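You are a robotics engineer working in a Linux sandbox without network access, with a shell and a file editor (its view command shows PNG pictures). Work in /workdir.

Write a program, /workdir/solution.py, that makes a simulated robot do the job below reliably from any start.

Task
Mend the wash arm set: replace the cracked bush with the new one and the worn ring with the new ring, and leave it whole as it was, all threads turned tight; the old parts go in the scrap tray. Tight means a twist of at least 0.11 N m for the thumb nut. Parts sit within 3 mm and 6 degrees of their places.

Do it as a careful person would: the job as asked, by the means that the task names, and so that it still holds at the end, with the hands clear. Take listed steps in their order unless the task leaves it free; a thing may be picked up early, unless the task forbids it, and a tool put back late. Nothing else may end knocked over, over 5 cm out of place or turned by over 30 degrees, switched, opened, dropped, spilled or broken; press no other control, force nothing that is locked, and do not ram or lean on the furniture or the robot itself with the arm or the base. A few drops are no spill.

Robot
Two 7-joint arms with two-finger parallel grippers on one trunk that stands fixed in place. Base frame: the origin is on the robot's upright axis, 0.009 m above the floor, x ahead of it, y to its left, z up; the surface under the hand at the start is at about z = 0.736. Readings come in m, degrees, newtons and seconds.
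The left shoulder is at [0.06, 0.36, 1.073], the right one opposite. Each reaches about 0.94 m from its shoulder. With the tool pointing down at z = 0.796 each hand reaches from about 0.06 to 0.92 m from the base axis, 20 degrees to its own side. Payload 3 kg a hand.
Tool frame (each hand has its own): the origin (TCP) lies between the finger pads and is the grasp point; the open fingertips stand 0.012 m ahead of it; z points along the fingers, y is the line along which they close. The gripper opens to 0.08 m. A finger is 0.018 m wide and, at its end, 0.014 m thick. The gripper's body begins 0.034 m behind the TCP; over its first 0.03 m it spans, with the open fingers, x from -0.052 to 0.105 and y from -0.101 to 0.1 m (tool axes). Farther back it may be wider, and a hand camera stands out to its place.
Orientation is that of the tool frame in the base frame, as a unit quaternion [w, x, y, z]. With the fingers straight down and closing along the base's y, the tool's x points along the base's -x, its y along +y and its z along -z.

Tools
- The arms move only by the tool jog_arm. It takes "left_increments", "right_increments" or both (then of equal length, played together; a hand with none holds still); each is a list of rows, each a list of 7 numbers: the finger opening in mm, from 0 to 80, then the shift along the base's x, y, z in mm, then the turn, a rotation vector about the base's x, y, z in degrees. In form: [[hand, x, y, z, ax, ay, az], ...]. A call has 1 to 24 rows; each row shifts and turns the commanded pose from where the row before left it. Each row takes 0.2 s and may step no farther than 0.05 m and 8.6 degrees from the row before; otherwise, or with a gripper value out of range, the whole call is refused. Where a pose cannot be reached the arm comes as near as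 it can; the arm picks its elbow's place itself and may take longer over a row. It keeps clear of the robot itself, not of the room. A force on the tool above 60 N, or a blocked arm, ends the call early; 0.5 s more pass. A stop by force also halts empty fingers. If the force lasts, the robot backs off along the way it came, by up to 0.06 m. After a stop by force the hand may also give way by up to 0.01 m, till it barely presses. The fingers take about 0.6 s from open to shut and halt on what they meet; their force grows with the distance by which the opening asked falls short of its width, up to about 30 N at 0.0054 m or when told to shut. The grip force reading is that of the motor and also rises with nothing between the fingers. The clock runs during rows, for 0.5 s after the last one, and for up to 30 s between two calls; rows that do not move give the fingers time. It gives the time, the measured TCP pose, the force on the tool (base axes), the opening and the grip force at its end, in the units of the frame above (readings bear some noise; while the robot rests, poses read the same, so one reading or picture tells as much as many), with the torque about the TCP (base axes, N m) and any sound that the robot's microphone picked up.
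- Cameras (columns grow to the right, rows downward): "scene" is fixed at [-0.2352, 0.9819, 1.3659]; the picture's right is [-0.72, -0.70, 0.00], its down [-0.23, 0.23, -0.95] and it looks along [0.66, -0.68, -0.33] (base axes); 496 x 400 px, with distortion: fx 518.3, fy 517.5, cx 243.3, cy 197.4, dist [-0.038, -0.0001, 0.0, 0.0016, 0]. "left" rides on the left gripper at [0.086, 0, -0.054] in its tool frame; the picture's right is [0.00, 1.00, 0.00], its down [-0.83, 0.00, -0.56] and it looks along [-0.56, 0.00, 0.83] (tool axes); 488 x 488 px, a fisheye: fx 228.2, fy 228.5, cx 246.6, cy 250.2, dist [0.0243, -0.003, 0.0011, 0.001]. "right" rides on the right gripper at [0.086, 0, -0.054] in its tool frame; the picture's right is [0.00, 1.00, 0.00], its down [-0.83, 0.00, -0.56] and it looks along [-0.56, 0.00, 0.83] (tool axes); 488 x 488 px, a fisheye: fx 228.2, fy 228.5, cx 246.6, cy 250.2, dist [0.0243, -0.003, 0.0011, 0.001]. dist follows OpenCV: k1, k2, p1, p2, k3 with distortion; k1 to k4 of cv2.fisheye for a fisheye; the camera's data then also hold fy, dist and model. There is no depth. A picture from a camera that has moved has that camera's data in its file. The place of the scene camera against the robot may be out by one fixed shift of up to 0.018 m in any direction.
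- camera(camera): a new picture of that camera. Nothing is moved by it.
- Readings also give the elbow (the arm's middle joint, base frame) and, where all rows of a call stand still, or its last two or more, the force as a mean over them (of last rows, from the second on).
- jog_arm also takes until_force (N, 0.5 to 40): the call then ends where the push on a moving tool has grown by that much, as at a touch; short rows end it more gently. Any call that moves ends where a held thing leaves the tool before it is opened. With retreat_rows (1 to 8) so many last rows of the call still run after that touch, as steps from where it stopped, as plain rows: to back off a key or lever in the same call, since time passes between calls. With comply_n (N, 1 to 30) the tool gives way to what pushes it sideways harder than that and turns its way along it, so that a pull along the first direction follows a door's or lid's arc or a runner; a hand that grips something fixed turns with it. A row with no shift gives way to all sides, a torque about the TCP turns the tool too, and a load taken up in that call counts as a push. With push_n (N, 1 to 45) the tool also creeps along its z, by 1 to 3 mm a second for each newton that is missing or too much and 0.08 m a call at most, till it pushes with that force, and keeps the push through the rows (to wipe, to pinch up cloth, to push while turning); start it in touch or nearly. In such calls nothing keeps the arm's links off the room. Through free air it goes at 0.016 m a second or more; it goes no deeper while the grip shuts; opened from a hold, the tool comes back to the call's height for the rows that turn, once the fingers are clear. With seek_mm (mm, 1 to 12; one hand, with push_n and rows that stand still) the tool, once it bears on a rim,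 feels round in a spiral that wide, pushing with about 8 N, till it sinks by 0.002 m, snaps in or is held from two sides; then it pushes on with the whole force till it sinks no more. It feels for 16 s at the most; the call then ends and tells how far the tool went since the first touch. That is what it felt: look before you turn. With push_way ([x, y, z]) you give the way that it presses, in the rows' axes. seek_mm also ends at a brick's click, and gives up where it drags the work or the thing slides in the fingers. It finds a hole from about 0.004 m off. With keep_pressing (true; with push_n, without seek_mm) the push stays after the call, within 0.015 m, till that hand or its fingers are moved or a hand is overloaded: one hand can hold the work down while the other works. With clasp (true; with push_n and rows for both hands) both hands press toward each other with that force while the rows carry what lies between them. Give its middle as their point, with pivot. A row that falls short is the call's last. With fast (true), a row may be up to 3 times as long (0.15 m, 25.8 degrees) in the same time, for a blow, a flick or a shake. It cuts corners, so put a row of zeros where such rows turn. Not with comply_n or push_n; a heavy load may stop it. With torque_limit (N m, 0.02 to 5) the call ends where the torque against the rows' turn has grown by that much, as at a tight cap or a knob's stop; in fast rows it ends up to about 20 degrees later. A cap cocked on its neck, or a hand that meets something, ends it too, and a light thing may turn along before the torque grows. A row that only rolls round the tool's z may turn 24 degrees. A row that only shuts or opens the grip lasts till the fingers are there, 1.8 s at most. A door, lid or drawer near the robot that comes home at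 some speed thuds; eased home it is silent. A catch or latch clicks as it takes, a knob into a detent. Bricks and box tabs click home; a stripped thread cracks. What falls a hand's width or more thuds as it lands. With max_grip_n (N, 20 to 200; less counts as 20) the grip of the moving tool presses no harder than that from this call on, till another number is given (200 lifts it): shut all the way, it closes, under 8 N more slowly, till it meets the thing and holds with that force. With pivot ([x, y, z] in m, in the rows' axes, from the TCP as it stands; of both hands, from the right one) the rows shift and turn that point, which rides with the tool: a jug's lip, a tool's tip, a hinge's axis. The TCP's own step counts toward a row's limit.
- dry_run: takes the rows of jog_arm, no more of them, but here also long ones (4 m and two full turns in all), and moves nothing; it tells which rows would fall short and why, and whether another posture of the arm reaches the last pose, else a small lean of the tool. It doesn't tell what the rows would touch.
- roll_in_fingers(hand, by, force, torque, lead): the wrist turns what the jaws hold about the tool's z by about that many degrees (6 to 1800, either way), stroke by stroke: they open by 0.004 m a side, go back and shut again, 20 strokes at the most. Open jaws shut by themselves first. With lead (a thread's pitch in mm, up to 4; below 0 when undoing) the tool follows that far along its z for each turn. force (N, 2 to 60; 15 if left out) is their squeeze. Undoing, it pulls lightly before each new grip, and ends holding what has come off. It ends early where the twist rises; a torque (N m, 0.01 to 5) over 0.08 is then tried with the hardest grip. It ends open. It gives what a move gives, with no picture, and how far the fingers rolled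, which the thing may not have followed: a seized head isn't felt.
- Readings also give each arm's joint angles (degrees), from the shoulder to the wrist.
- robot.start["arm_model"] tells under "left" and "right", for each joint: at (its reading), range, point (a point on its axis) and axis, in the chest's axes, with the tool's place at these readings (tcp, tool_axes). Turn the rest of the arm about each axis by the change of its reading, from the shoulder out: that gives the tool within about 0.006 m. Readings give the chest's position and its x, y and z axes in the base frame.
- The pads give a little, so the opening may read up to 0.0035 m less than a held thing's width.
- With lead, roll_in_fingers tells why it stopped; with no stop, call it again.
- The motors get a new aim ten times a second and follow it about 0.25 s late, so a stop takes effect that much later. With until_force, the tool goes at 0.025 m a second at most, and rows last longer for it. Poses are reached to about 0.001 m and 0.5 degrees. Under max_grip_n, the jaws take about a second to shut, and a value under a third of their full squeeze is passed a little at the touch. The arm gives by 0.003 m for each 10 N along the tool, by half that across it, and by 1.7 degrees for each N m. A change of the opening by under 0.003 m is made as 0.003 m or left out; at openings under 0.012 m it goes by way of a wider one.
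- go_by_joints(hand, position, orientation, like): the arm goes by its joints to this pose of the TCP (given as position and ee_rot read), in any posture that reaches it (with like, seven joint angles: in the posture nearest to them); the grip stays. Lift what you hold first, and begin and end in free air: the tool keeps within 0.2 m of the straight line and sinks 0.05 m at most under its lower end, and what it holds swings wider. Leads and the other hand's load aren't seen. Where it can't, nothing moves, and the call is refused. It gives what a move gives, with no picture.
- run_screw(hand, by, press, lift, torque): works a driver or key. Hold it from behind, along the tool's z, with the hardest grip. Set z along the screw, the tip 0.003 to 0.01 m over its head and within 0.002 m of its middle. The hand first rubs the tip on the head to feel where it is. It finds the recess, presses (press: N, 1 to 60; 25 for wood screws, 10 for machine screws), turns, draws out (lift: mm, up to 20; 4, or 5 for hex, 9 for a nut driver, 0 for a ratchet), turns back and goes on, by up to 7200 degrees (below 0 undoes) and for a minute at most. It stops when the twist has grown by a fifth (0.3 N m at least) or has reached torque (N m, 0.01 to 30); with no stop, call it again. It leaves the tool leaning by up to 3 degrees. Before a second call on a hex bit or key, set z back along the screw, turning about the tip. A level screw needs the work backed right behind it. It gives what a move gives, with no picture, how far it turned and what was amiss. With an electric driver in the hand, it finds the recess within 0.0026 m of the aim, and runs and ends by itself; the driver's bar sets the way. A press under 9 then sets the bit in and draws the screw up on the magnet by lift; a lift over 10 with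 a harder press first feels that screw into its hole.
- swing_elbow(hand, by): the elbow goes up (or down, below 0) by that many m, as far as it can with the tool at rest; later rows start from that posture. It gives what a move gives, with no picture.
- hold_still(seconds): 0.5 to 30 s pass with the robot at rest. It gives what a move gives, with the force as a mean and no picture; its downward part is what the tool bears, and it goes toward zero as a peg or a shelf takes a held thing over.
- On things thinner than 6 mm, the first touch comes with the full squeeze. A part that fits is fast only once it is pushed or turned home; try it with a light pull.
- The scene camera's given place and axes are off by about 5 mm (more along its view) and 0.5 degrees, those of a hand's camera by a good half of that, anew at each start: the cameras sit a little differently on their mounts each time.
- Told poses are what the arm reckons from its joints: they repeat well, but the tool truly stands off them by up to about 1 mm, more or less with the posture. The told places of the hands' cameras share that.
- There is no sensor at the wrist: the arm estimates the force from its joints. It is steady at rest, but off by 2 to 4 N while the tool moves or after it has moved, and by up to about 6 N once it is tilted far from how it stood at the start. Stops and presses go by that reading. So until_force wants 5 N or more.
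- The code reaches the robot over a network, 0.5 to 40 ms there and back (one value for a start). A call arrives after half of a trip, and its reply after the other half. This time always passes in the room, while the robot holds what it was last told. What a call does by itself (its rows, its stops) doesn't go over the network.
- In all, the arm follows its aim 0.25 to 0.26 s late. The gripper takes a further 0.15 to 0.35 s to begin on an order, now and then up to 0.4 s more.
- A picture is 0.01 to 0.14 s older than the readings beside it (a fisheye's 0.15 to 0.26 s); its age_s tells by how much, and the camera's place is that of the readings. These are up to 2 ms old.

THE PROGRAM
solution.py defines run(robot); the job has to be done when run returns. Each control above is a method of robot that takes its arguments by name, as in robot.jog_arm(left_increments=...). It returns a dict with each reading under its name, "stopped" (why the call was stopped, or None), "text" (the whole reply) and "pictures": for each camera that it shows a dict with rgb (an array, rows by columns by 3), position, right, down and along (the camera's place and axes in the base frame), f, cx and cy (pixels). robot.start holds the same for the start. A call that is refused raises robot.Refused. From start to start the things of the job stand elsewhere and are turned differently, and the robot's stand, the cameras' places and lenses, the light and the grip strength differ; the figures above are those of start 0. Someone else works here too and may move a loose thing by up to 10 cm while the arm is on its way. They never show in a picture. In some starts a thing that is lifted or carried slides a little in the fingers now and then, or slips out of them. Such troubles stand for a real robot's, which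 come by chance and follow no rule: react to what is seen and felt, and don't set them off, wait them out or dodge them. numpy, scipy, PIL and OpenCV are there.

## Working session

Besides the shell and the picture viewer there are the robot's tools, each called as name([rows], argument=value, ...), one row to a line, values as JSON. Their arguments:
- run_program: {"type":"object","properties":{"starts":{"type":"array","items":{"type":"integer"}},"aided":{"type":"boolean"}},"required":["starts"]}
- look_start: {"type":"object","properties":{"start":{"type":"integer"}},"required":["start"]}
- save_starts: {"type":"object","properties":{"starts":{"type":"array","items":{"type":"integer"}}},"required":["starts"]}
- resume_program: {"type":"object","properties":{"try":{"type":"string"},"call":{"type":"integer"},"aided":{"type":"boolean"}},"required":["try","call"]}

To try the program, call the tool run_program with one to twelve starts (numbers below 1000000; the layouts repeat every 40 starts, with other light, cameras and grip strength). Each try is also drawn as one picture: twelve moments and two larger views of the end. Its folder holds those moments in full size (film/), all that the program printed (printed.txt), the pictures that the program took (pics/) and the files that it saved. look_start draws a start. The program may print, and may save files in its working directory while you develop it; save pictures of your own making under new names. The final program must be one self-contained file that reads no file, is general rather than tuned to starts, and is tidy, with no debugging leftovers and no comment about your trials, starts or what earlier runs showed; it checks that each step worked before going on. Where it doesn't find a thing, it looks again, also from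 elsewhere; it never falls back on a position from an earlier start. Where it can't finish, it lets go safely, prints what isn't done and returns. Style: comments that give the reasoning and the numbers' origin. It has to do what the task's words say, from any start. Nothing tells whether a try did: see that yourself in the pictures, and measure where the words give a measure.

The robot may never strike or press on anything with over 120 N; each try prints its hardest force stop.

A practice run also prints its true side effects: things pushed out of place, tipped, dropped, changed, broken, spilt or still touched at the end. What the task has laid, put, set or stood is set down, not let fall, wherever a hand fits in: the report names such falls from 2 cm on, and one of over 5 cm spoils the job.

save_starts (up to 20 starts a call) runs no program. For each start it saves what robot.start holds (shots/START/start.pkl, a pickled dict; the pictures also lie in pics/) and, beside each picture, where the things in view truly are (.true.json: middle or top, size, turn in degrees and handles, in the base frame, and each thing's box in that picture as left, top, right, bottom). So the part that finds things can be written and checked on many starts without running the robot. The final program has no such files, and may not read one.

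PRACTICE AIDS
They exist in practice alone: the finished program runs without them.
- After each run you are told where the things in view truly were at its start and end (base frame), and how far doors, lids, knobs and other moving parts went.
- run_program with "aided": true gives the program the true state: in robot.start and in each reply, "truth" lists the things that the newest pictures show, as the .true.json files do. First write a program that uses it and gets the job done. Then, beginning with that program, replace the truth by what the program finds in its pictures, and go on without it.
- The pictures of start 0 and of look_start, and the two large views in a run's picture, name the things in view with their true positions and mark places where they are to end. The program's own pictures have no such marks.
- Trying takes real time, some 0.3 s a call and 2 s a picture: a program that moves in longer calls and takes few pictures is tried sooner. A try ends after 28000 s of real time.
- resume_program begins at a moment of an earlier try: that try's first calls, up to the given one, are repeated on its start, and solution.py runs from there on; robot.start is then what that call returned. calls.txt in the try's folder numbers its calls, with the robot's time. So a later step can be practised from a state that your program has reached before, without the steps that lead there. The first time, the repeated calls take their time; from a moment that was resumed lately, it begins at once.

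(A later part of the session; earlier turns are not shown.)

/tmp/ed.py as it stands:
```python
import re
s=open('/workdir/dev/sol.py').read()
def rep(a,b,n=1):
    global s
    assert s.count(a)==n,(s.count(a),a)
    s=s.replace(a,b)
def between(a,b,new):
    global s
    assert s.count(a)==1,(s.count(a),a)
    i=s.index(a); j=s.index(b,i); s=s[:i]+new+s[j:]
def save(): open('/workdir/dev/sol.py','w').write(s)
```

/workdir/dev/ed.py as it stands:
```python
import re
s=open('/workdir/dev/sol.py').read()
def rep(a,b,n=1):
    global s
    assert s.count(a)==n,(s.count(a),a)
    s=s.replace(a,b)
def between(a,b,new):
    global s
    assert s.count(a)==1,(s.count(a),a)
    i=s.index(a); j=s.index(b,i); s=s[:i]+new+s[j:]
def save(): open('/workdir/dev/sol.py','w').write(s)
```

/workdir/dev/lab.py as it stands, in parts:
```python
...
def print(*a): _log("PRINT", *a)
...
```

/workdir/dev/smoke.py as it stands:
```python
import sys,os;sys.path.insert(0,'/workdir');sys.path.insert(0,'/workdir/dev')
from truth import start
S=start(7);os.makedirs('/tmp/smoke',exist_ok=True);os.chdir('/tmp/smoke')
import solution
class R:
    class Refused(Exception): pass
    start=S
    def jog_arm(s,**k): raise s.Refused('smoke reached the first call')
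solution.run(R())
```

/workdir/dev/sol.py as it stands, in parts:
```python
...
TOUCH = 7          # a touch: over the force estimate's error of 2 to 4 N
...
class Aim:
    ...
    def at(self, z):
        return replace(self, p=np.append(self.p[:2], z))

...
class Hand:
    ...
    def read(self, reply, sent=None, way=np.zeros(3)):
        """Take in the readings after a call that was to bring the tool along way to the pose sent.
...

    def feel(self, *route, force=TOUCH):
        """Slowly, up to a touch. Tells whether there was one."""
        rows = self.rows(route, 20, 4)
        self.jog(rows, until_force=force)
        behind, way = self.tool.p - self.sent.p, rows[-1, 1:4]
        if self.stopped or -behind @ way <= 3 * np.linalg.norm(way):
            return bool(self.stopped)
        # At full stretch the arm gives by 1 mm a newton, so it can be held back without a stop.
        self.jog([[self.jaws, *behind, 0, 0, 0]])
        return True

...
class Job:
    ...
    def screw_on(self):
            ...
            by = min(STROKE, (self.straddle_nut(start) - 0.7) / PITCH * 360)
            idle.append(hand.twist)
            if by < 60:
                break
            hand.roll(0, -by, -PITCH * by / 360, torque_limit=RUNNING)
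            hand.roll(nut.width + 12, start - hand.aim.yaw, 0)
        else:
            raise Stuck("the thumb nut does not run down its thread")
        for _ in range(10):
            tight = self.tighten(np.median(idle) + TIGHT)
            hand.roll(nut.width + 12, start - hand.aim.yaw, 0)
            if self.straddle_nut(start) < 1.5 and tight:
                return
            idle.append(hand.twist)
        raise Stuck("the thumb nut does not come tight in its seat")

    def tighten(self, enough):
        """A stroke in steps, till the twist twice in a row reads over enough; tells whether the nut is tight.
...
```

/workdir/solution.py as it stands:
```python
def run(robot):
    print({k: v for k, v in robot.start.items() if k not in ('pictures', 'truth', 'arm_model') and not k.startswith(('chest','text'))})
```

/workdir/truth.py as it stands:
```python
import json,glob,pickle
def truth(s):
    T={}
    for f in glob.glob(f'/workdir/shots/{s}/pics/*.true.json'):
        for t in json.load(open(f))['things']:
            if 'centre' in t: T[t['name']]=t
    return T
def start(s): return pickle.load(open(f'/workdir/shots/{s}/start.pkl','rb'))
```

resume_program(try="050_start141", call=83)

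```text
start 141: the program ran to its end; ended at 158 s after 0 calls; force stops 1, the hardest at 60 N; side effects: sa old ring is still touched; picture: runs/056_start141/film.png
truly, at the start (base frame, m): new bush middle [0.633, 0.268, 0.753], turned -55.0 degrees; grey wash arm middle [0.733, 0.045, 0.815], turned -81.0 degrees; new ring middle [0.631, 0.158, 0.752], turned -41.0 degrees; steel rinse arm middle [0.733, 0.045, 0.854], turned -81.0 degrees; thumb nut middle [0.733, 0.045, 0.875], turned -81.0 degrees; cracked bush middle [0.733, 0.045, 0.793], turned -81.0 degrees; worn ring middle [0.733, 0.045, 0.836], turned -81.0 degrees; scrap tray top [0.676, -0.277, 0.749], turned -81.0 degrees; scrap tray middle [0.676, -0.277, 0.76], turned -81.0 degrees; green kit board middle [0.704, 0.041, 0.742], turned -81.0 degrees; service stand middle [0.733, 0.045, 0.811], turned -81.0 degrees
truly, at the end (base frame, m): new bush middle [0.633, 0.268, 0.753], turned -55.0 degrees; grey wash arm middle [0.733, 0.045, 0.815], turned -81.0 degrees; new ring middle [0.631, 0.158, 0.752], turned -41.0 degrees; steel rinse arm middle [0.605, -0.012, 0.756], turned -81.0 degrees; thumb nut middle [0.692, 0.301, 0.754], turned 6.0 degrees; cracked bush middle [0.733, 0.045, 0.793], turned -81.0 degrees; worn ring middle [0.538, 0.175, 0.752], turned -81.0 degrees; scrap tray top [0.676, -0.277, 0.749], turned -81.0 degrees; green kit board middle [0.704, 0.041, 0.742], turned -81.0 degrees; service stand middle [0.733, 0.045, 0.811], turned -81.0 degrees; crew kit board middle [0.559, 0.196, 0.407], turned -81.0 degrees; wash arm leaflet middle [0.975, 0.081, 0.871], turned -81.0 degrees
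{'stopped': 'stopped in row 2 (left hand): the force on the tool passed its limit at 60 N (the readings are from after the stop); the commanded pose is now the measured one', 'time': 158.2, 'left_position': [0.5382, 0.1743, 0.7614], 'left_ee_rot': [0.0, 0.653, 0.758, 0.0], 'left_contact_force': [0.3, -0.6, 0.4], 'left_moment': [0.07, 0.09, 0.12], 'left_opening': 0.0288, 'left_grip_force': 57.2, 'left_joint angles': [3.2, 30.8, 14.8, 131.7, -22.7, 19.8, -44.0], 'left_elbow': [0.2889, 0.3261, 1.304], 'right_position': [0.4001, -0.5302, 1.0428], 'right_ee_rot': [0.0, 0.0, 1.0, 0.0], 'right_contact_force': [0.5, 0.9, 0.2], 'right_moment': [-0.19, 0.08, -0.18], 'right_opening': 0.08, 'right_grip_force': 0.1, 'right_joint angles': [-10.1, -28.9, -16.0, 150.9, -9.0, 57.4, -19.3], 'right_elbow': [-0.026, -0.368, 1.3878], "left joints allow a turn about the tool's z of": [190.0, -220.0], 'head pan, tilt': [2.0, 43.7], 'stops so far': '1, the hardest at 60 N', 'stopped in row 2 (left hand)': 'the force on the tool passed its limit at 60 N (the readings are from after the stop); the commanded pose is now the measured one'}
```

```bash
cd /workdir && cp dev/sol.py solution.py; sed -n 1612,1700p dev/sol.py; grep -n "\.feel(" dev/sol.py; grep -h -A4 "> set_down" runs/048_start113/log.txt | grep until | cut -c1-250
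```

```text
                    each.jog([[each.jaws, *-40 * each.tool.R[:, 2], 0, 0, 0]] * 4)
                    self.rest(each)
        return other

    def set_down(self, hand, room, anyhow):
        """Lower the held part till it stands; let go if that is on the floor, or anyhow. Tells whether it did."""
        bench, part = self.bench, hand.part
        above, floor = hand.aim, bench.floor(part.pose.p)

        def clearance():
            return part.pose.world(part.points)[:, 2].min() - floor

        part.places.append(part.pose.p)
        hand.lower(above.raised(14 - clearance()))
        for _ in range(3):
            # The fingertips touch at the latest. A tipped part is pressed till it turns level between them.
            touched = hand.feel(above.at(floor + 7), force=TOUCH if part.pose.tilt < 5 else 2 * TOUCH)
            if touched and clearance() > 4:     # a false touch, unless the part has slid down
                self.check_hold(hand, hand.look())
            stands = touched and clearance() < 4
            if stands:
                break
        if not (stands or anyhow):
            return False
        hand.release(room)
        part.pose = bench.grounded(part, part.pose)
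        hand.go(above)
        if not bench.locate(part, hand.look()):
            part.dropped |= not stands
            raise Mishap(f"the {part.name} is not where it was laid")
        return True

    def carry_to(self, hand, places, room):
        """Set the held part down at the first of places(); tells whether any was in reach."""
        bench, part = self.bench, hand.part
        tried = len(part.places)
        for _ in range(ATTEMPTS):
            option = self.first_in_reach(islice(places(), 30), deeper=12)
            if not option:
                return False
            self.travel(hand, option[1])
            view, floor = hand.look(), bench.floor(part.pose.p)
            self.check_hold(hand, view)
            bench.refresh(view, part)
            aim = hand.aim.raised(floor - part.pose.p[2])
            points = hand.posed(aim).world(np.vstack([hand.hold.world(part.points), hand_points(hand.span + room)]))
            free = floor == bench.floor(part.pose.p) and bench.gap(points, bench.blockers(part)) > MARGIN / 2
            # If it stands too high at a second place as well, it hangs lower in the fingers than it looks.
            if free and self.set_down(hand, room, anyhow=len(part.places) > tried):
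                return True
        raise Stuck("things do not stay in their places")

    def lay_down(self, hand, taker, lean, topple=False):
        own_lean = LEAN - hand.aim.lean if topple else hand.aim.lean
        if not self.carry_to(hand, lambda: self.free_places(hand, own_lean, taker, lean), 12):
            raise Stuck(f"there is no room to lay the {hand.part.name} down")

    def thread(self, part):
        """Lower the held part over the spindle till it bears; tells whether its hold allowed that."""
        bench, hand = self.bench, self.main
        # The nut bears on the start of its thread, 8 over its seat.
        foot = part.seat + 8 * (part is bench.nut)

        def aims():
            pose = bench.stand.pose @ Pose(foot * UP)
            if part is bench.nut:
                return [hand.aim_at(pose.p, hand.hold.p, self.stroke_ends()[1])]
            return self.spindle_grips(part, pose)

        for approach in range(4):
            option = self.first_in_reach((hand, aim) for aim in aims())
            if not option:
                raise Stuck("the spindle is out of reach")
            # From right above, the wash arm's blade would hide the stand.
            planned, aside = option[1], bench.board.R @ (-60 * bool(part.back), 0, 0)
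            self.travel(hand, replace(planned, p=planned.p + aside))
            if not self.check_hold(hand, self.look_at_stand(hand)) or part.pose.tilt > 5:
                return False
            aim = min(aims(), key=lambda aim: abs(aim.yaw - planned.yaw), default=None)
            if aim and apart(planned.p, aim.p) < 10:
                hand.lower(aim.at(self.carry), aim.raised(STUD + 4 - foot))
                # Seeking may drag the loose stand, and would lever the wash arm round in the fingers.
                if self.slide_down(aim, foot, may_seek=approach > 0 and not part.back):
                    return True
                self.lift(hand)
        return False

    def slide_down(self, aim, foot, may_seek):
        """Push the held part down the spindle to the height foot; tells whether it got there."""
1498:        if hand.feel(aim) and hand.tool.p[2] > aim.p[2] + 3:
1507:            if all(hand.feel(clear, force=12) for _ in range(3)):       # half the set's weight
1508:                hand.feel(start)
1604:            other.feel(take)
1628:            touched = hand.feel(above.at(floor + 7), force=TOUCH if part.pose.tilt < 5 else 2 * TOUCH)
1708:            hand.feel(aim.at(hand.tool.p[2] + foot - 3 - height()))
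1762:                hand.feel(gripped.at(before + 6), force=6)
1938:            hand.feel(*(Aim(axis + turn(z=by) @ (start.p - axis), start.yaw + by) for by in np.linspace(0, off, 5)[1:]))
1949:                hand.feel(hand.aim.at(self.bench.board.p[2]))
 117.5 #49       jog_ l 2 [ -0.    0.  -24.4   0.    0.    0. ] {'until_force': 7} -> [692.5 298.6 773.3] o 34.0 F [1.2 2.1 0.8] M [-0.11, -0.05, 0.01] stopped in row 2 (left hand): the force on the tool changed by as much as was asked; the commanded
 135.2 #65       jog_ l 2 [ -0.1   0.  -22.7  -0.   -0.    0. ] {'until_force': 7} -> [600.1 -16.1 768.5] o 36.0 F [ 0.6  1.2 -0.6] M [0.03, 0.01, 0.01] stopped in row 2 (left hand): the force on the tool changed by as much as was asked; the commande
 155.2 #81       jog_ l 2 [  0.   -0.1 -24.3   0.    0.   -0. ] {'until_force': 7} -> [535.6 173.6 769.6] o 28.9 F [0.6 2.3 1.8] M [-0.03, 0.12, 0.1] stopped in row 2 (left hand): the force on the tool changed by as much as was asked; the commanded p
 182.1 #99      jog_ r 2 [ -0.2  -0.1 -25.4  -0.   -0.    0. ] {'until_force': 7} -> [ 660.6 -241.2  774.2] o 28.9 F [-0.1 -0.2  0.9] M [-0.02, -0.23, 0.04] stopped in row 2 (right hand): the force on the tool changed by as much as was asked; the com
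 206.5 #116      jog_ l 2 [  0.1   0.1 -22.7  -0.   -0.    0. ] {'until_force': 7} -> [467.4  87.5 762.8] o 37.4 F [2.  2.1 0.4] M [-0.28, 0.1, 0.01] stopped in row 2 (left hand): the force on the tool changed by as much as was asked; the commanded p
 228.8 #132      jog_ l 2 [  0.1   0.1 -24.4  -0.    0.   -0. ] {'until_force': 7} -> [540.3 176.7 770.2] o 40.1 F [-1.2  1.1  0.8] M [-0.22, -0.14, -0.03] stopped in row 2 (left hand): the force on the tool changed by as much as was asked; the comma
 258.1 #150     jog_ r 2 [ -0.    0.  -24.7   0.    0.   -0. ] {'until_force': 7} -> [ 665.5 -287.9  773.5] o 39.9 F [-0.5  0.4 -0.6] M [-0.13, -0.27, -0.01] stopped in row 2 (right hand): the force on the tool changed by as much as was asked; the co
```

```bash
cd /workdir/dev && cat > /tmp/e.py <<'EOF'
exec(open('ed.py').read())
rep('''    def feel(self, *route, force=TOUCH):
        """Slowly, up to a touch. Tells whether there was one."""
        rows = self.rows(route, 20, 4)
''','''    def feel(self, *route, force=TOUCH, step=20):
        """Slowly, up to a touch. Tells whether there was one."""
        rows = self.rows(route, step, 4)
''')
rep('''            # The fingertips touch at the latest. A tipped part is pressed till it turns level between them.
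            touched = hand.feel(above.at(floor + 7), force=TOUCH if part.pose.tilt < 5 else 2 * TOUCH)
''','''            # Rows of 2.5 halve the speed, and with it the 50 N that the late stop adds where the arm is stiffest.
            step = max(2.5, (hand.sent.p[2] - floor) / 24)
            # The fingertips touch at the latest. A tipped part is pressed till it turns level between them.
            touched = hand.feel(above.at(floor + 7), force=TOUCH if part.pose.tilt < 5 else 2 * TOUCH, step=step)
''')
save()
EOF
python3 /tmp/e.py; awk 'length>120' sol.py; cp sol.py sol_v11.py; cp sol.py ../solution.py && python3 smoke.py | cut -c1-80; rm -rf /workdir/__pycache__
```

```text
Stopped: smoke reached the first call. Not done: find the set, the new parts and
While taking the left hand away: smoke reached the first call.
While taking the right hand away: smoke reached the first call.
```

run_program(starts=[144,145,146,147,148,149,150,151,152,153,154,155])

```text
start 144: the program ran to its end; ended at 555 s after 366 calls; force stops 0; side effects: none; picture: runs/057_start144/film.png
truly, at the start (base frame, m): new bush middle [0.788, 0.273, 0.768], turned 113.0 degrees; grey wash arm middle [0.794, 0.106, 0.83], turned -89.0 degrees; new ring middle [0.588, 0.298, 0.767], turned 59.0 degrees; steel rinse arm middle [0.794, 0.106, 0.869], turned -89.0 degrees; thumb nut middle [0.794, 0.106, 0.89], turned -89.0 degrees; cracked bush middle [0.794, 0.106, 0.808], turned -89.0 degrees; worn ring middle [0.794, 0.106, 0.851], turned -89.0 degrees; scrap tray top [0.692, -0.205, 0.764], turned -89.0 degrees; scrap tray middle [0.692, -0.205, 0.775], turned -89.0 degrees
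truly, at the end (base frame, m): new bush middle [0.794, 0.106, 0.808], turned 80.0 degrees; grey wash arm middle [0.794, 0.106, 0.83], turned -90.0 degrees; new ring middle [0.794, 0.106, 0.851], turned 148.0 degrees; steel rinse arm middle [0.794, 0.105, 0.869], turned -89.0 degrees; thumb nut middle [0.794, 0.106, 0.89], turned 146.0 degrees; cracked bush middle [0.691, -0.216, 0.772], turned -116.0 degrees; worn ring middle [0.69, -0.167, 0.771], turned 76.0 degrees; scrap tray top [0.692, -0.205, 0.764], turned -89.0 degrees
Done: the set is whole and tight, and the old parts are in the tray.

start 145: the program ran to its end; ended at 526 s after 366 calls; force stops 0; side effects: none; picture: runs/057_start145/film.png
truly, at the start (base frame, m): new bush middle [0.546, 0.154, 0.751], turned 140.0 degrees; grey wash arm middle [0.772, -0.037, 0.813], turned -76.0 degrees; new ring middle [0.636, 0.07, 0.75], turned 162.0 degrees; steel rinse arm middle [0.772, -0.037, 0.852], turned -76.0 degrees; thumb nut middle [0.772, -0.037, 0.873], turned -76.0 degrees; cracked bush middle [0.772, -0.037, 0.791], turned -76.0 degrees; worn ring middle [0.772, -0.037, 0.834], turned -76.0 degrees; scrap tray top [0.747, -0.363, 0.747], turned -76.0 degrees; scrap tray middle [0.747, -0.363, 0.758], turned -76.0 degrees; green kit board middle [0.743, -0.044, 0.74], turned -76.0 degrees; service stand middle [0.772, -0.037, 0.81], turned -76.0 degrees
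truly, at the end (base frame, m): new bush middle [0.772, -0.036, 0.791], turned 148.0 degrees; grey wash arm middle [0.771, -0.035, 0.813], turned -76.0 degrees; new ring middle [0.772, -0.035, 0.834], turned -138.0 degrees; steel rinse arm middle [0.772, -0.036, 0.852], turned -76.0 degrees; thumb nut middle [0.772, -0.036, 0.873], turned 175.0 degrees; cracked bush middle [0.749, -0.373, 0.755], turned -105.0 degrees; worn ring middle [0.736, -0.327, 0.754], turned -76.0 degrees; scrap tray top [0.747, -0.363, 0.747], turned -76.0 degrees
Done: the set is whole and tight, and the old parts are in the tray.

start 146: the program ran to its end; ended at 673 s after 440 calls; force stops 0; side effects: none; picture: runs/057_start146/film.png
truly, at the start (base frame, m): new bush middle [0.576, 0.271, 0.763], turned -2.0 degrees; grey wash arm middle [0.712, 0.153, 0.825], turned -79.0 degrees; new ring middle [0.646, 0.319, 0.762], turned 66.0 degrees; steel rinse arm middle [0.712, 0.153, 0.864], turned -79.0 degrees; thumb nut middle [0.712, 0.153, 0.885], turned -79.0 degrees; cracked bush middle [0.712, 0.153, 0.803], turned -79.0 degrees; worn ring middle [0.712, 0.153, 0.846], turned -79.0 degrees; scrap tray top [0.667, -0.171, 0.759], turned -79.0 degrees; scrap tray middle [0.667, -0.171, 0.77], turned -79.0 degrees
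truly, at the end (base frame, m): new bush middle [0.711, 0.153, 0.803], turned -36.0 degrees; grey wash arm middle [0.712, 0.154, 0.825], turned -79.0 degrees; new ring middle [0.711, 0.154, 0.846], turned 21.0 degrees; steel rinse arm middle [0.712, 0.153, 0.864], turned -79.0 degrees; thumb nut middle [0.711, 0.154, 0.885], turned 155.0 degrees; cracked bush middle [0.668, -0.183, 0.767], turned -150.0 degrees; worn ring middle [0.656, -0.133, 0.766], turned -79.0 degrees; scrap tray top [0.667, -0.171, 0.759], turned -79.0 degrees
Trying again: the steel rinse arm slipped out of the fingers.
Trying again: the steel rinse arm is not where it was.
Trying again: the steel rinse arm slipped out of the fingers.
Done: the set is whole and tight, and the old parts are in the tray.

start 147: the program ran to its end; ended at 730 s after 515 calls; force stops 0; side effects: none; picture: runs/057_start147/film.png
truly, at the start (base frame, m): new bush middle [0.582, 0.244, 0.756], turned -17.0 degrees; grey wash arm middle [0.793, 0.066, 0.819], turned -89.0 degrees; new ring middle [0.622, 0.302, 0.756], turned 104.0 degrees; steel rinse arm middle [0.793, 0.066, 0.858], turned -89.0 degrees; thumb nut middle [0.793, 0.066, 0.879], turned -89.0 degrees; cracked bush middle [0.793, 0.066, 0.797], turned -89.0 degrees; worn ring middle [0.793, 0.066, 0.84], turned -89.0 degrees; scrap tray top [0.694, -0.245, 0.753], turned -89.0 degrees; scrap tray middle [0.694, -0.245, 0.764], turned -89.0 degrees
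truly, at the end (base frame, m): new bush middle [0.793, 0.067, 0.797], turned 21.0 degrees; grey wash arm middle [0.793, 0.067, 0.819], turned -90.0 degrees; new ring middle [0.793, 0.068, 0.84], turned 43.0 degrees; steel rinse arm middle [0.794, 0.067, 0.858], turned -89.0 degrees; thumb nut middle [0.793, 0.067, 0.879], turned 143.0 degrees; cracked bush middle [0.692, -0.258, 0.761], turned -118.0 degrees; worn ring middle [0.691, -0.208, 0.76], turned 76.0 degrees; scrap tray top [0.694, -0.245, 0.753], turned -89.0 degrees
Trying again: the steel rinse arm is not where it was.
Done: the set is whole and tight, and the old parts are in the tray.

start 148: the program ran to its end; ended at 556 s after 367 calls; force stops 0; side effects: none; picture: runs/057_start148/film.png
truly, at the start (base frame, m): new bush middle [0.531, 0.279, 0.755], turned 121.0 degrees; grey wash arm middle [0.834, 0.148, 0.823], turned -79.0 degrees; new ring middle [0.691, 0.292, 0.76], turned -43.0 degrees; steel rinse arm middle [0.834, 0.148, 0.862], turned -79.0 degrees; thumb nut middle [0.834, 0.148, 0.883], turned -79.0 degrees; cracked bush middle [0.834, 0.148, 0.801], turned -79.0 degrees; worn ring middle [0.834, 0.148, 0.844], turned -79.0 degrees; scrap tray top [0.789, -0.176, 0.757], turned -79.0 degrees; scrap tray middle [0.789, -0.176, 0.768], turned -79.0 degrees
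truly, at the end (base frame, m): new bush middle [0.832, 0.148, 0.801], turned 66.0 degrees; grey wash arm middle [0.833, 0.148, 0.823], turned -80.0 degrees; new ring middle [0.832, 0.148, 0.844], turned -58.0 degrees; steel rinse arm middle [0.831, 0.147, 0.862], turned -79.0 degrees; thumb nut middle [0.832, 0.148, 0.883], turned 158.0 degrees; cracked bush middle [0.784, -0.168, 0.765], turned -86.0 degrees; worn ring middle [0.794, -0.211, 0.764], turned -65.0 degrees; scrap tray top [0.789, -0.176, 0.757], turned -79.0 degrees
Done: the set is whole and tight, and the old parts are in the tray.

start 149: the program ran to its end; ended at 649 s after 433 calls; force stops 0; side effects: none; picture: runs/057_start149/film.png
truly, at the start (base frame, m): new bush middle [0.756, 0.212, 0.761], turned -170.0 degrees; grey wash arm middle [0.76, 0.022, 0.823], turned -96.0 degrees; new ring middle [0.608, 0.183, 0.76], turned 1.0 degrees; steel rinse arm middle [0.76, 0.022, 0.862], turned -96.0 degrees; thumb nut middle [0.76, 0.022, 0.883], turned -96.0 degrees; cracked bush middle [0.76, 0.022, 0.801], turned -96.0 degrees; worn ring middle [0.76, 0.022, 0.844], turned -96.0 degrees; scrap tray top [0.625, -0.277, 0.757], turned -96.0 degrees; scrap tray middle [0.625, -0.277, 0.768], turned -96.0 degrees; service stand middle [0.76, 0.022, 0.819], turned -96.0 degrees; green kit board middle [0.73, 0.025, 0.75], turned -96.0 degrees; red crew t-shirt middle [0.761, -0.544, 0.79], its own corners (two of the hem, then the upper outer ends) [[0.667, -0.542, 0.75], [0.773, -0.526, 0.748], [0.669, -0.664, 0.759], [0.699, -0.478, 0.748]], the middle of its top edge [0.868, -0.586, 0.751], 12% lying open
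truly, at the end (base frame, m): new bush middle [0.76, 0.021, 0.801], turned -171.0 degrees; grey wash arm middle [0.76, 0.022, 0.823], turned -96.0 degrees; new ring middle [0.76, 0.022, 0.844], turned 1.0 degrees; steel rinse arm middle [0.761, 0.022, 0.862], turned -95.0 degrees; thumb nut middle [0.76, 0.021, 0.883], turned 141.0 degrees; cracked bush middle [0.623, -0.288, 0.765], turned -84.0 degrees; worn ring middle [0.627, -0.241, 0.764], turned 70.0 degrees; scrap tray top [0.625, -0.277, 0.757], turned -96.0 degrees; scrap tray middle [0.625, -0.277, 0.768], turned -96.0 degrees; red crew t-shirt middle [0.761, -0.544, 0.79], its own corners (two of the hem, then the upper outer ends) [[0.667, -0.542, 0.75], [0.773, -0.526, 0.748], [0.669, -0.664, 0.759], [0.699, -0.478, 0.748]], the middle of its top edge [0.868, -0.586, 0.751], 12% lying open
Trying again: the cracked bush is not where it was.
Trying again: the new bush slipped out of the fingers.
Done: the set is whole and tight, and the old parts are in the tray.

start 150: the program ran to its end; ended at 633 s after 444 calls; force stops 0; side effects: none; picture: runs/057_start150/film.png
truly, at the start (base frame, m): new bush middle [0.763, 0.045, 0.769], turned 100.0 degrees; grey wash arm middle [0.78, -0.19, 0.831], turned -103.0 degrees; new ring middle [0.814, -0.025, 0.768], turned -103.0 degrees; steel rinse arm middle [0.78, -0.19, 0.87], turned -103.0 degrees; thumb nut middle [0.78, -0.19, 0.891], turned -103.0 degrees; cracked bush middle [0.78, -0.19, 0.809], turned -103.0 degrees; worn ring middle [0.78, -0.19, 0.852], turned -103.0 degrees; scrap tray top [0.609, -0.469, 0.765], turned -103.0 degrees; scrap tray middle [0.609, -0.469, 0.776], turned -103.0 degrees
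truly, at the end (base frame, m): new bush middle [0.779, -0.188, 0.809], turned 43.0 degrees; grey wash arm middle [0.779, -0.188, 0.831], turned -102.0 degrees; new ring middle [0.779, -0.189, 0.852], turned -132.0 degrees; steel rinse arm middle [0.779, -0.189, 0.87], turned -103.0 degrees; thumb nut middle [0.779, -0.188, 0.891], turned 131.0 degrees; cracked bush middle [0.604, -0.48, 0.773], turned -128.0 degrees; worn ring middle [0.615, -0.431, 0.772], turned -103.0 degrees; scrap tray top [0.609, -0.468, 0.765], turned -103.0 degrees; scrap tray middle [0.609, -0.468, 0.776], turned -103.0 degrees
Trying again: the grey wash arm slipped out of the fingers.
Trying again: the steel rinse arm slipped out of the fingers.
Done: the set is whole and tight, and the old parts are in the tray.

start 151: the program ran to its end; ended at 599 s after 451 calls; force stops 0; side effects: none; picture: runs/057_start151/film.png
truly, at the start (base frame, m): new bush middle [0.588, 0.224, 0.751], turned -105.0 degrees; grey wash arm middle [0.705, 0.135, 0.813], turned -82.0 degrees; new ring middle [0.593, 0.372, 0.75], turned 16.0 degrees; steel rinse arm middle [0.705, 0.135, 0.852], turned -82.0 degrees; thumb nut middle [0.705, 0.135, 0.873], turned -82.0 degrees; cracked bush middle [0.705, 0.135, 0.791], turned -82.0 degrees; worn ring middle [0.705, 0.135, 0.834], turned -82.0 degrees; scrap tray top [0.643, -0.187, 0.747], turned -82.0 degrees; scrap tray middle [0.643, -0.187, 0.758], turned -82.0 degrees
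truly, at the end (base frame, m): new bush middle [0.705, 0.134, 0.791], turned -120.0 degrees; grey wash arm middle [0.706, 0.135, 0.813], turned -83.0 degrees; new ring middle [0.706, 0.135, 0.834], turned 16.0 degrees; steel rinse arm middle [0.706, 0.135, 0.852], turned -82.0 degrees; thumb nut middle [0.705, 0.134, 0.873], turned 153.0 degrees; cracked bush middle [0.644, -0.2, 0.755], turned -143.0 degrees; worn ring middle [0.638, -0.153, 0.754], turned -82.0 degrees; scrap tray top [0.643, -0.187, 0.747], turned -82.0 degrees
Done: the set is whole and tight, and the old parts are in the tray.

start 152: the program ran to its end; ended at 518 s after 364 calls; force stops 0; side effects: none; picture: runs/057_start152/film.png
truly, at the start (base frame, m): new bush middle [0.737, 0.202, 0.768], turned 99.0 degrees; grey wash arm middle [0.767, -0.039, 0.83], turned -100.0 degrees; new ring middle [0.622, 0.206, 0.767], turned 32.0 degrees; steel rinse arm middle [0.767, -0.039, 0.869], turned -100.0 degrees; thumb nut middle [0.767, -0.039, 0.89], turned -100.0 degrees; cracked bush middle [0.767, -0.039, 0.808], turned -100.0 degrees; worn ring middle [0.767, -0.039, 0.851], turned -100.0 degrees; scrap tray top [0.609, -0.325, 0.764], turned -100.0 degrees; scrap tray middle [0.609, -0.325, 0.775], turned -100.0 degrees; green kit board middle [0.737, -0.033, 0.757], turned -100.0 degrees; service stand middle [0.767, -0.039, 0.826], turned -100.0 degrees
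truly, at the end (base frame, m): new bush middle [0.767, -0.038, 0.808], turned 41.0 degrees; grey wash arm middle [0.767, -0.038, 0.83], turned -100.0 degrees; new ring middle [0.766, -0.039, 0.851], turned 32.0 degrees; steel rinse arm middle [0.766, -0.038, 0.869], turned -100.0 degrees; thumb nut middle [0.766, -0.039, 0.89], turned 149.0 degrees; cracked bush middle [0.609, -0.336, 0.772], turned -155.0 degrees; worn ring middle [0.616, -0.288, 0.771], turned -100.0 degrees; scrap tray top [0.609, -0.325, 0.764], turned -100.0 degrees; scrap tray middle [0.609, -0.325, 0.775], turned -100.0 degrees; red crew t-shirt middle [0.724, -0.602, 0.797], its own corners (two of the hem, then the upper outer ends) [[0.631, -0.594, 0.757], [0.737, -0.586, 0.755], [0.622, -0.715, 0.766], [0.667, -0.532, 0.755]], the middle of its top edge [0.827, -0.653, 0.758], 12% lying open
Done: the set is whole and tight, and the old parts are in the tray.

start 153: the program ran to its end; ended at 584 s after 383 calls; force stops 0; side effects: none; picture: runs/057_start153/film.png
truly, at the start (base frame, m): new bush middle [0.518, 0.27, 0.76], turned 176.0 degrees; grey wash arm middle [0.728, 0.044, 0.822], turned -83.0 degrees; new ring middle [0.607, 0.195, 0.759], turned -174.0 degrees; steel rinse arm middle [0.728, 0.044, 0.861], turned -83.0 degrees; thumb nut middle [0.728, 0.044, 0.883], turned -83.0 degrees; cracked bush middle [0.728, 0.044, 0.8], turned -83.0 degrees; worn ring middle [0.728, 0.044, 0.843], turned -83.0 degrees; scrap tray top [0.663, -0.277, 0.756], turned -83.0 degrees; scrap tray middle [0.663, -0.277, 0.767], turned -83.0 degrees; green kit board middle [0.698, 0.04, 0.749], turned -83.0 degrees; service stand middle [0.728, 0.044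, 0.819], turned -83.0 degrees
truly, at the end (base frame, m): new bush middle [0.728, 0.043, 0.8], turned 92.0 degrees; grey wash arm middle [0.728, 0.044, 0.822], turned -83.0 degrees; new ring middle [0.728, 0.044, 0.843], turned -114.0 degrees; steel rinse arm middle [0.728, 0.044, 0.861], turned -83.0 degrees; thumb nut middle [0.728, 0.043, 0.883], turned 153.0 degrees; cracked bush middle [0.663, -0.289, 0.764], turned -130.0 degrees; worn ring middle [0.658, -0.242, 0.763], turned -83.0 degrees; scrap tray top [0.663, -0.277, 0.756], turned -83.0 degrees
Trying again: the steel rinse arm slipped out of the fingers.
Trying again: the steel rinse arm slipped out of the fingers.
Done: the set is whole and tight, and the old parts are in the tray.

start 154: the program ran to its end; ended at 499 s after 336 calls; force stops 0; side effects: none; picture: runs/057_start154/film.png
truly, at the start (base frame, m): new bush middle [0.842, 0.039, 0.76], turned 32.0 degrees; grey wash arm middle [0.801, -0.115, 0.822], turned -104.0 degrees; new ring middle [0.522, 0.083, 0.753], turned 114.0 degrees; steel rinse arm middle [0.801, -0.115, 0.861], turned -104.0 degrees; thumb nut middle [0.801, -0.115, 0.882], turned -104.0 degrees; cracked bush middle [0.801, -0.115, 0.8], turned -104.0 degrees; worn ring middle [0.801, -0.115, 0.843], turned -104.0 degrees; scrap tray top [0.624, -0.391, 0.756], turned -104.0 degrees; scrap tray middle [0.624, -0.391, 0.767], turned -104.0 degrees; service stand middle [0.801, -0.115, 0.818], turned -104.0 degrees; green kit board middle [0.772, -0.108, 0.749], turned -104.0 degrees
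truly, at the end (base frame, m): new bush middle [0.802, -0.115, 0.8], turned -17.0 degrees; grey wash arm middle [0.802, -0.115, 0.822], turned -104.0 degrees; new ring middle [0.802, -0.115, 0.843], turned 113.0 degrees; steel rinse arm middle [0.801, -0.115, 0.861], turned -104.0 degrees; thumb nut middle [0.801, -0.115, 0.882], turned 130.0 degrees; cracked bush middle [0.619, -0.402, 0.764], turned -148.0 degrees; worn ring middle [0.632, -0.355, 0.763], turned -104.0 degrees; scrap tray top [0.624, -0.391, 0.756], turned -104.0 degrees; scrap tray middle [0.624, -0.391, 0.767], turned -104.0 degrees; red crew t-shirt middle [0.72, -0.675, 0.789], its own corners (two of the hem, then the upper outer ends) [[0.627, -0.66, 0.749], [0.734, -0.66, 0.747], [0.61, -0.78, 0.758], [0.667, -0.6, 0.747]], the middle of its top edge [0.819, -0.732, 0.75], 12% lying open
Done: the set is whole and tight, and the old parts are in the tray.

start 155: the program ran to its end; ended at 480 s after 305 calls; force stops 0; side effects: none; picture: runs/057_start155/film.png
truly, at the start (base frame, m): new bush middle [0.704, 0.1, 0.764], turned -60.0 degrees; grey wash arm middle [0.793, -0.036, 0.826], turned -99.0 degrees; new ring middle [0.645, 0.143, 0.763], turned -170.0 degrees; steel rinse arm middle [0.793, -0.036, 0.865], turned -99.0 degrees; thumb nut middle [0.793, -0.036, 0.887], turned -99.0 degrees; cracked bush middle [0.793, -0.036, 0.804], turned -99.0 degrees; worn ring middle [0.793, -0.036, 0.847], turned -99.0 degrees; scrap tray top [0.643, -0.327, 0.76], turned -99.0 degrees; scrap tray middle [0.643, -0.327, 0.771], turned -99.0 degrees; red crew t-shirt middle [0.766, -0.6, 0.794], its own corners (two of the hem, then the upper outer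 ends) [[0.672, -0.594, 0.754], [0.778, -0.584, 0.752], [0.667, -0.716, 0.762], [0.706, -0.531, 0.752]], the middle of its top edge [0.87, -0.648, 0.755], 12% lying open
truly, at the end (base frame, m): new bush middle [0.791, -0.034, 0.804], turned -83.0 degrees; grey wash arm middle [0.791, -0.034, 0.826], turned -98.0 degrees; new ring middle [0.79, -0.035, 0.847], turned -170.0 degrees; steel rinse arm middle [0.79, -0.035, 0.865], turned -98.0 degrees; thumb nut middle [0.79, -0.035, 0.887], turned 153.0 degrees; cracked bush middle [0.643, -0.338, 0.768], turned -171.0 degrees; worn ring middle [0.649, -0.29, 0.767], turned -98.0 degrees; scrap tray top [0.643, -0.327, 0.76], turned -99.0 degrees; scrap tray middle [0.643, -0.327, 0.771], turned -99.0 degrees
Done: the set is whole and tight, and the old parts are in the tray.
```

```bash
cd /workdir && for d in runs/057_start* runs/050_start*; do python3 - $d <<'EOF'
import sys,re
s=''.join(l.split()[3][0] for l in open(sys.argv[1]+'/calls.txt') if l[0].isdigit())
print(sys.argv[1][5:], [len(x) for x in s.split('c')][-18:])
EOF
done; cmp solution.py dev/sol.py && echo same; ls
```

```text
057_start144 [2, 1, 6, 4, 3, 2, 2, 2, 2, 2, 2, 31, 31, 27, 1, 0, 2, 1]
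057_start145 [2, 1, 6, 4, 2, 2, 2, 2, 2, 2, 31, 31, 31, 20, 1, 0, 1, 1]
057_start146 [2, 1, 6, 4, 2, 2, 2, 2, 2, 2, 2, 31, 32, 24, 1, 0, 2, 1]
057_start147 [1, 6, 4, 2, 2, 2, 2, 2, 2, 3, 31, 31, 32, 29, 1, 0, 2, 1]
057_start148 [2, 1, 6, 4, 2, 2, 2, 2, 2, 2, 2, 31, 31, 26, 1, 0, 2, 1]
057_start149 [2, 1, 6, 4, 2, 2, 2, 2, 2, 2, 3, 31, 31, 24, 1, 0, 2, 1]
057_start150 [2, 1, 6, 4, 2, 2, 2, 2, 2, 2, 31, 31, 31, 18, 1, 0, 2, 1]
057_start151 [2, 2, 2, 2, 2, 2, 2, 31, 31, 31, 31, 31, 31, 4, 2, 0, 2, 1]
057_start152 [2, 1, 6, 4, 2, 2, 2, 2, 2, 2, 31, 31, 31, 19, 1, 0, 2, 1]
057_start153 [0, 2, 1, 6, 4, 2, 2, 2, 2, 2, 2, 2, 32, 24, 1, 0, 2, 1]
057_start154 [2, 1, 6, 4, 2, 2, 2, 2, 2, 2, 2, 31, 31, 13, 1, 0, 2, 1]
057_start155 [2, 1, 7, 4, 2, 2, 2, 2, 2, 3, 2, 2, 31, 11, 1, 0, 2, 1]
050_start132 [2, 1, 6, 4, 2, 3, 2, 2, 2, 2, 2, 31, 31, 16, 1, 0, 2, 1]
050_start133 [2, 1, 6, 4, 2, 2, 2, 2, 3, 2, 31, 31, 31, 17, 1, 0, 2, 1]
050_start134 [6, 4, 2, 2, 2, 2, 2, 2, 31, 31, 31, 31, 31, 11, 1, 0, 2, 1]
050_start135 [2, 1, 6, 4, 2, 2, 2, 2, 2, 3, 31, 31, 31, 18, 1, 0, 2, 1]
050_start136 [2, 1, 6, 4, 2, 2, 2, 2, 2, 2, 3, 31, 31, 15, 1, 0, 2, 1]
050_start137 [0, 2, 1, 6, 4, 2, 2, 2, 3, 2, 2, 2, 31, 29, 1, 0, 2, 1]
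050_start138 [2, 1, 6, 4, 2, 2, 2, 2, 2, 2, 31, 31, 31, 18, 1, 0, 2, 1]
050_start139 [4, 0, 2, 1, 6, 4, 2, 2, 2, 2, 2, 2, 3, 25, 1, 0, 2, 1]
050_start140 [2, 1, 6, 4, 3, 2, 2, 2, 2, 2, 2, 31, 32, 9, 1, 0, 2, 1]
050_start141 [2, 1, 6, 4, 3, 2, 2, 2, 2, 2, 31, 31, 31, 19, 1, 0, 2, 1]
050_start142 [2, 1, 6, 4, 2, 2, 2, 2, 2, 2, 3, 31, 31, 22, 1, 0, 2, 1]
050_start143 [2, 1, 6, 4, 2, 2, 2, 2, 2, 2, 31, 31, 31, 18, 1, 0, 2, 1]
same
dev
pics
runs
shots
solution.py
start0
truth.py
```

View /workdir/runs/057_start147/film.png

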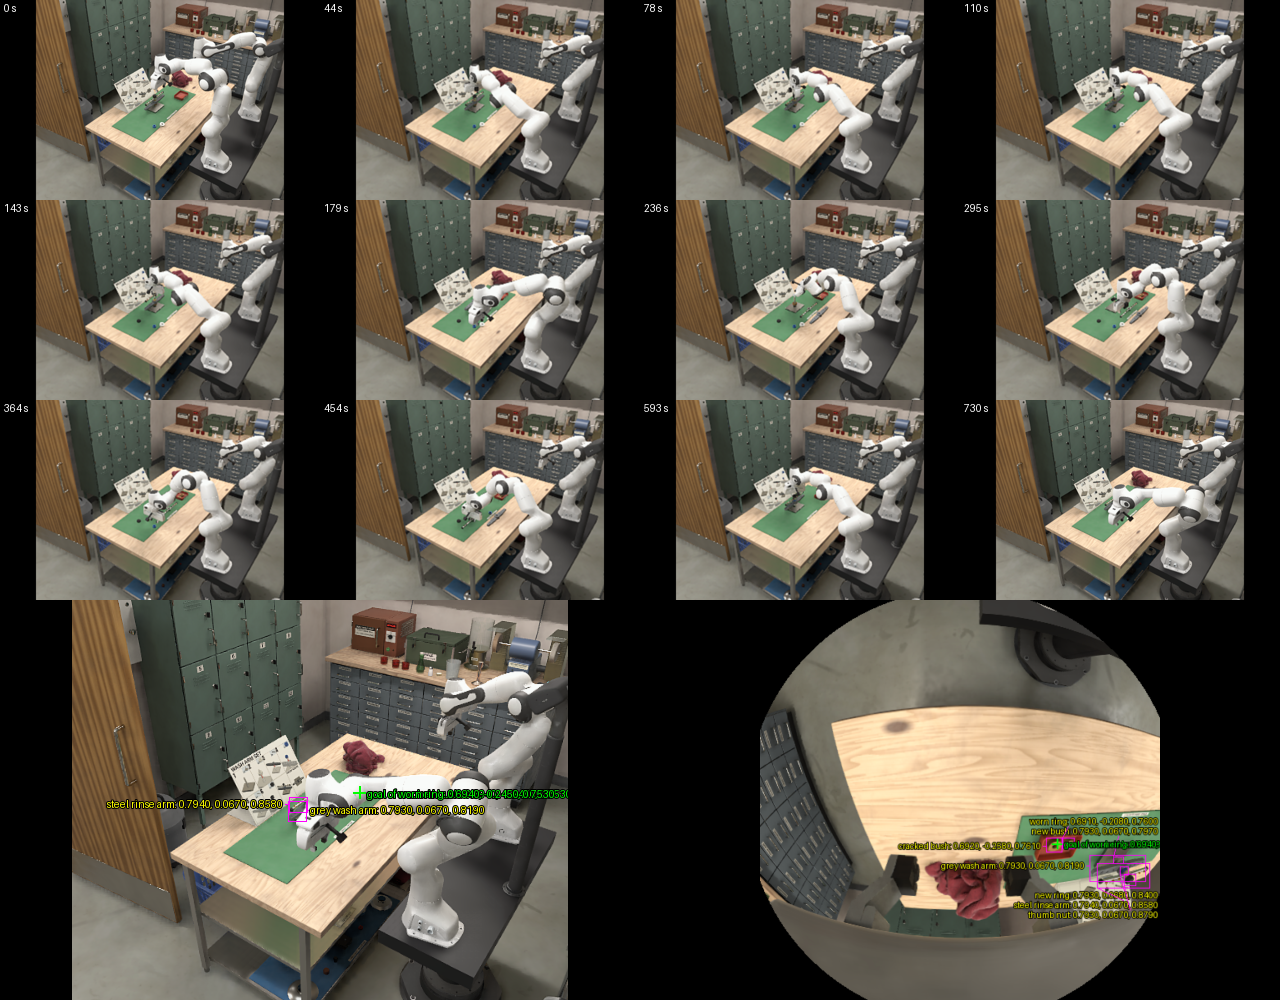

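```bash
cd /workdir/dev && cat > /tmp/e.py <<'EOF'
exec(open('ed.py').read())
rep('''        for _ in range(10):
            tight = self.tighten(''','''        for _ in range(16):     # four turns, twice what an error of 1.5 in the nut's height leaves to go
            tight = self.tighten(''')
save()
EOF
python3 /tmp/e.py; awk 'length>120' sol.py; cp sol.py sol_v12.py; cp sol.py ../solution.py && python3 smoke.py | cut -c1-80; rm -rf /workdir/__pycache__
```

```text
Stopped: smoke reached the first call. Not done: find the set, the new parts and
While taking the left hand away: smoke reached the first call.
While taking the right hand away: smoke reached the first call.
```

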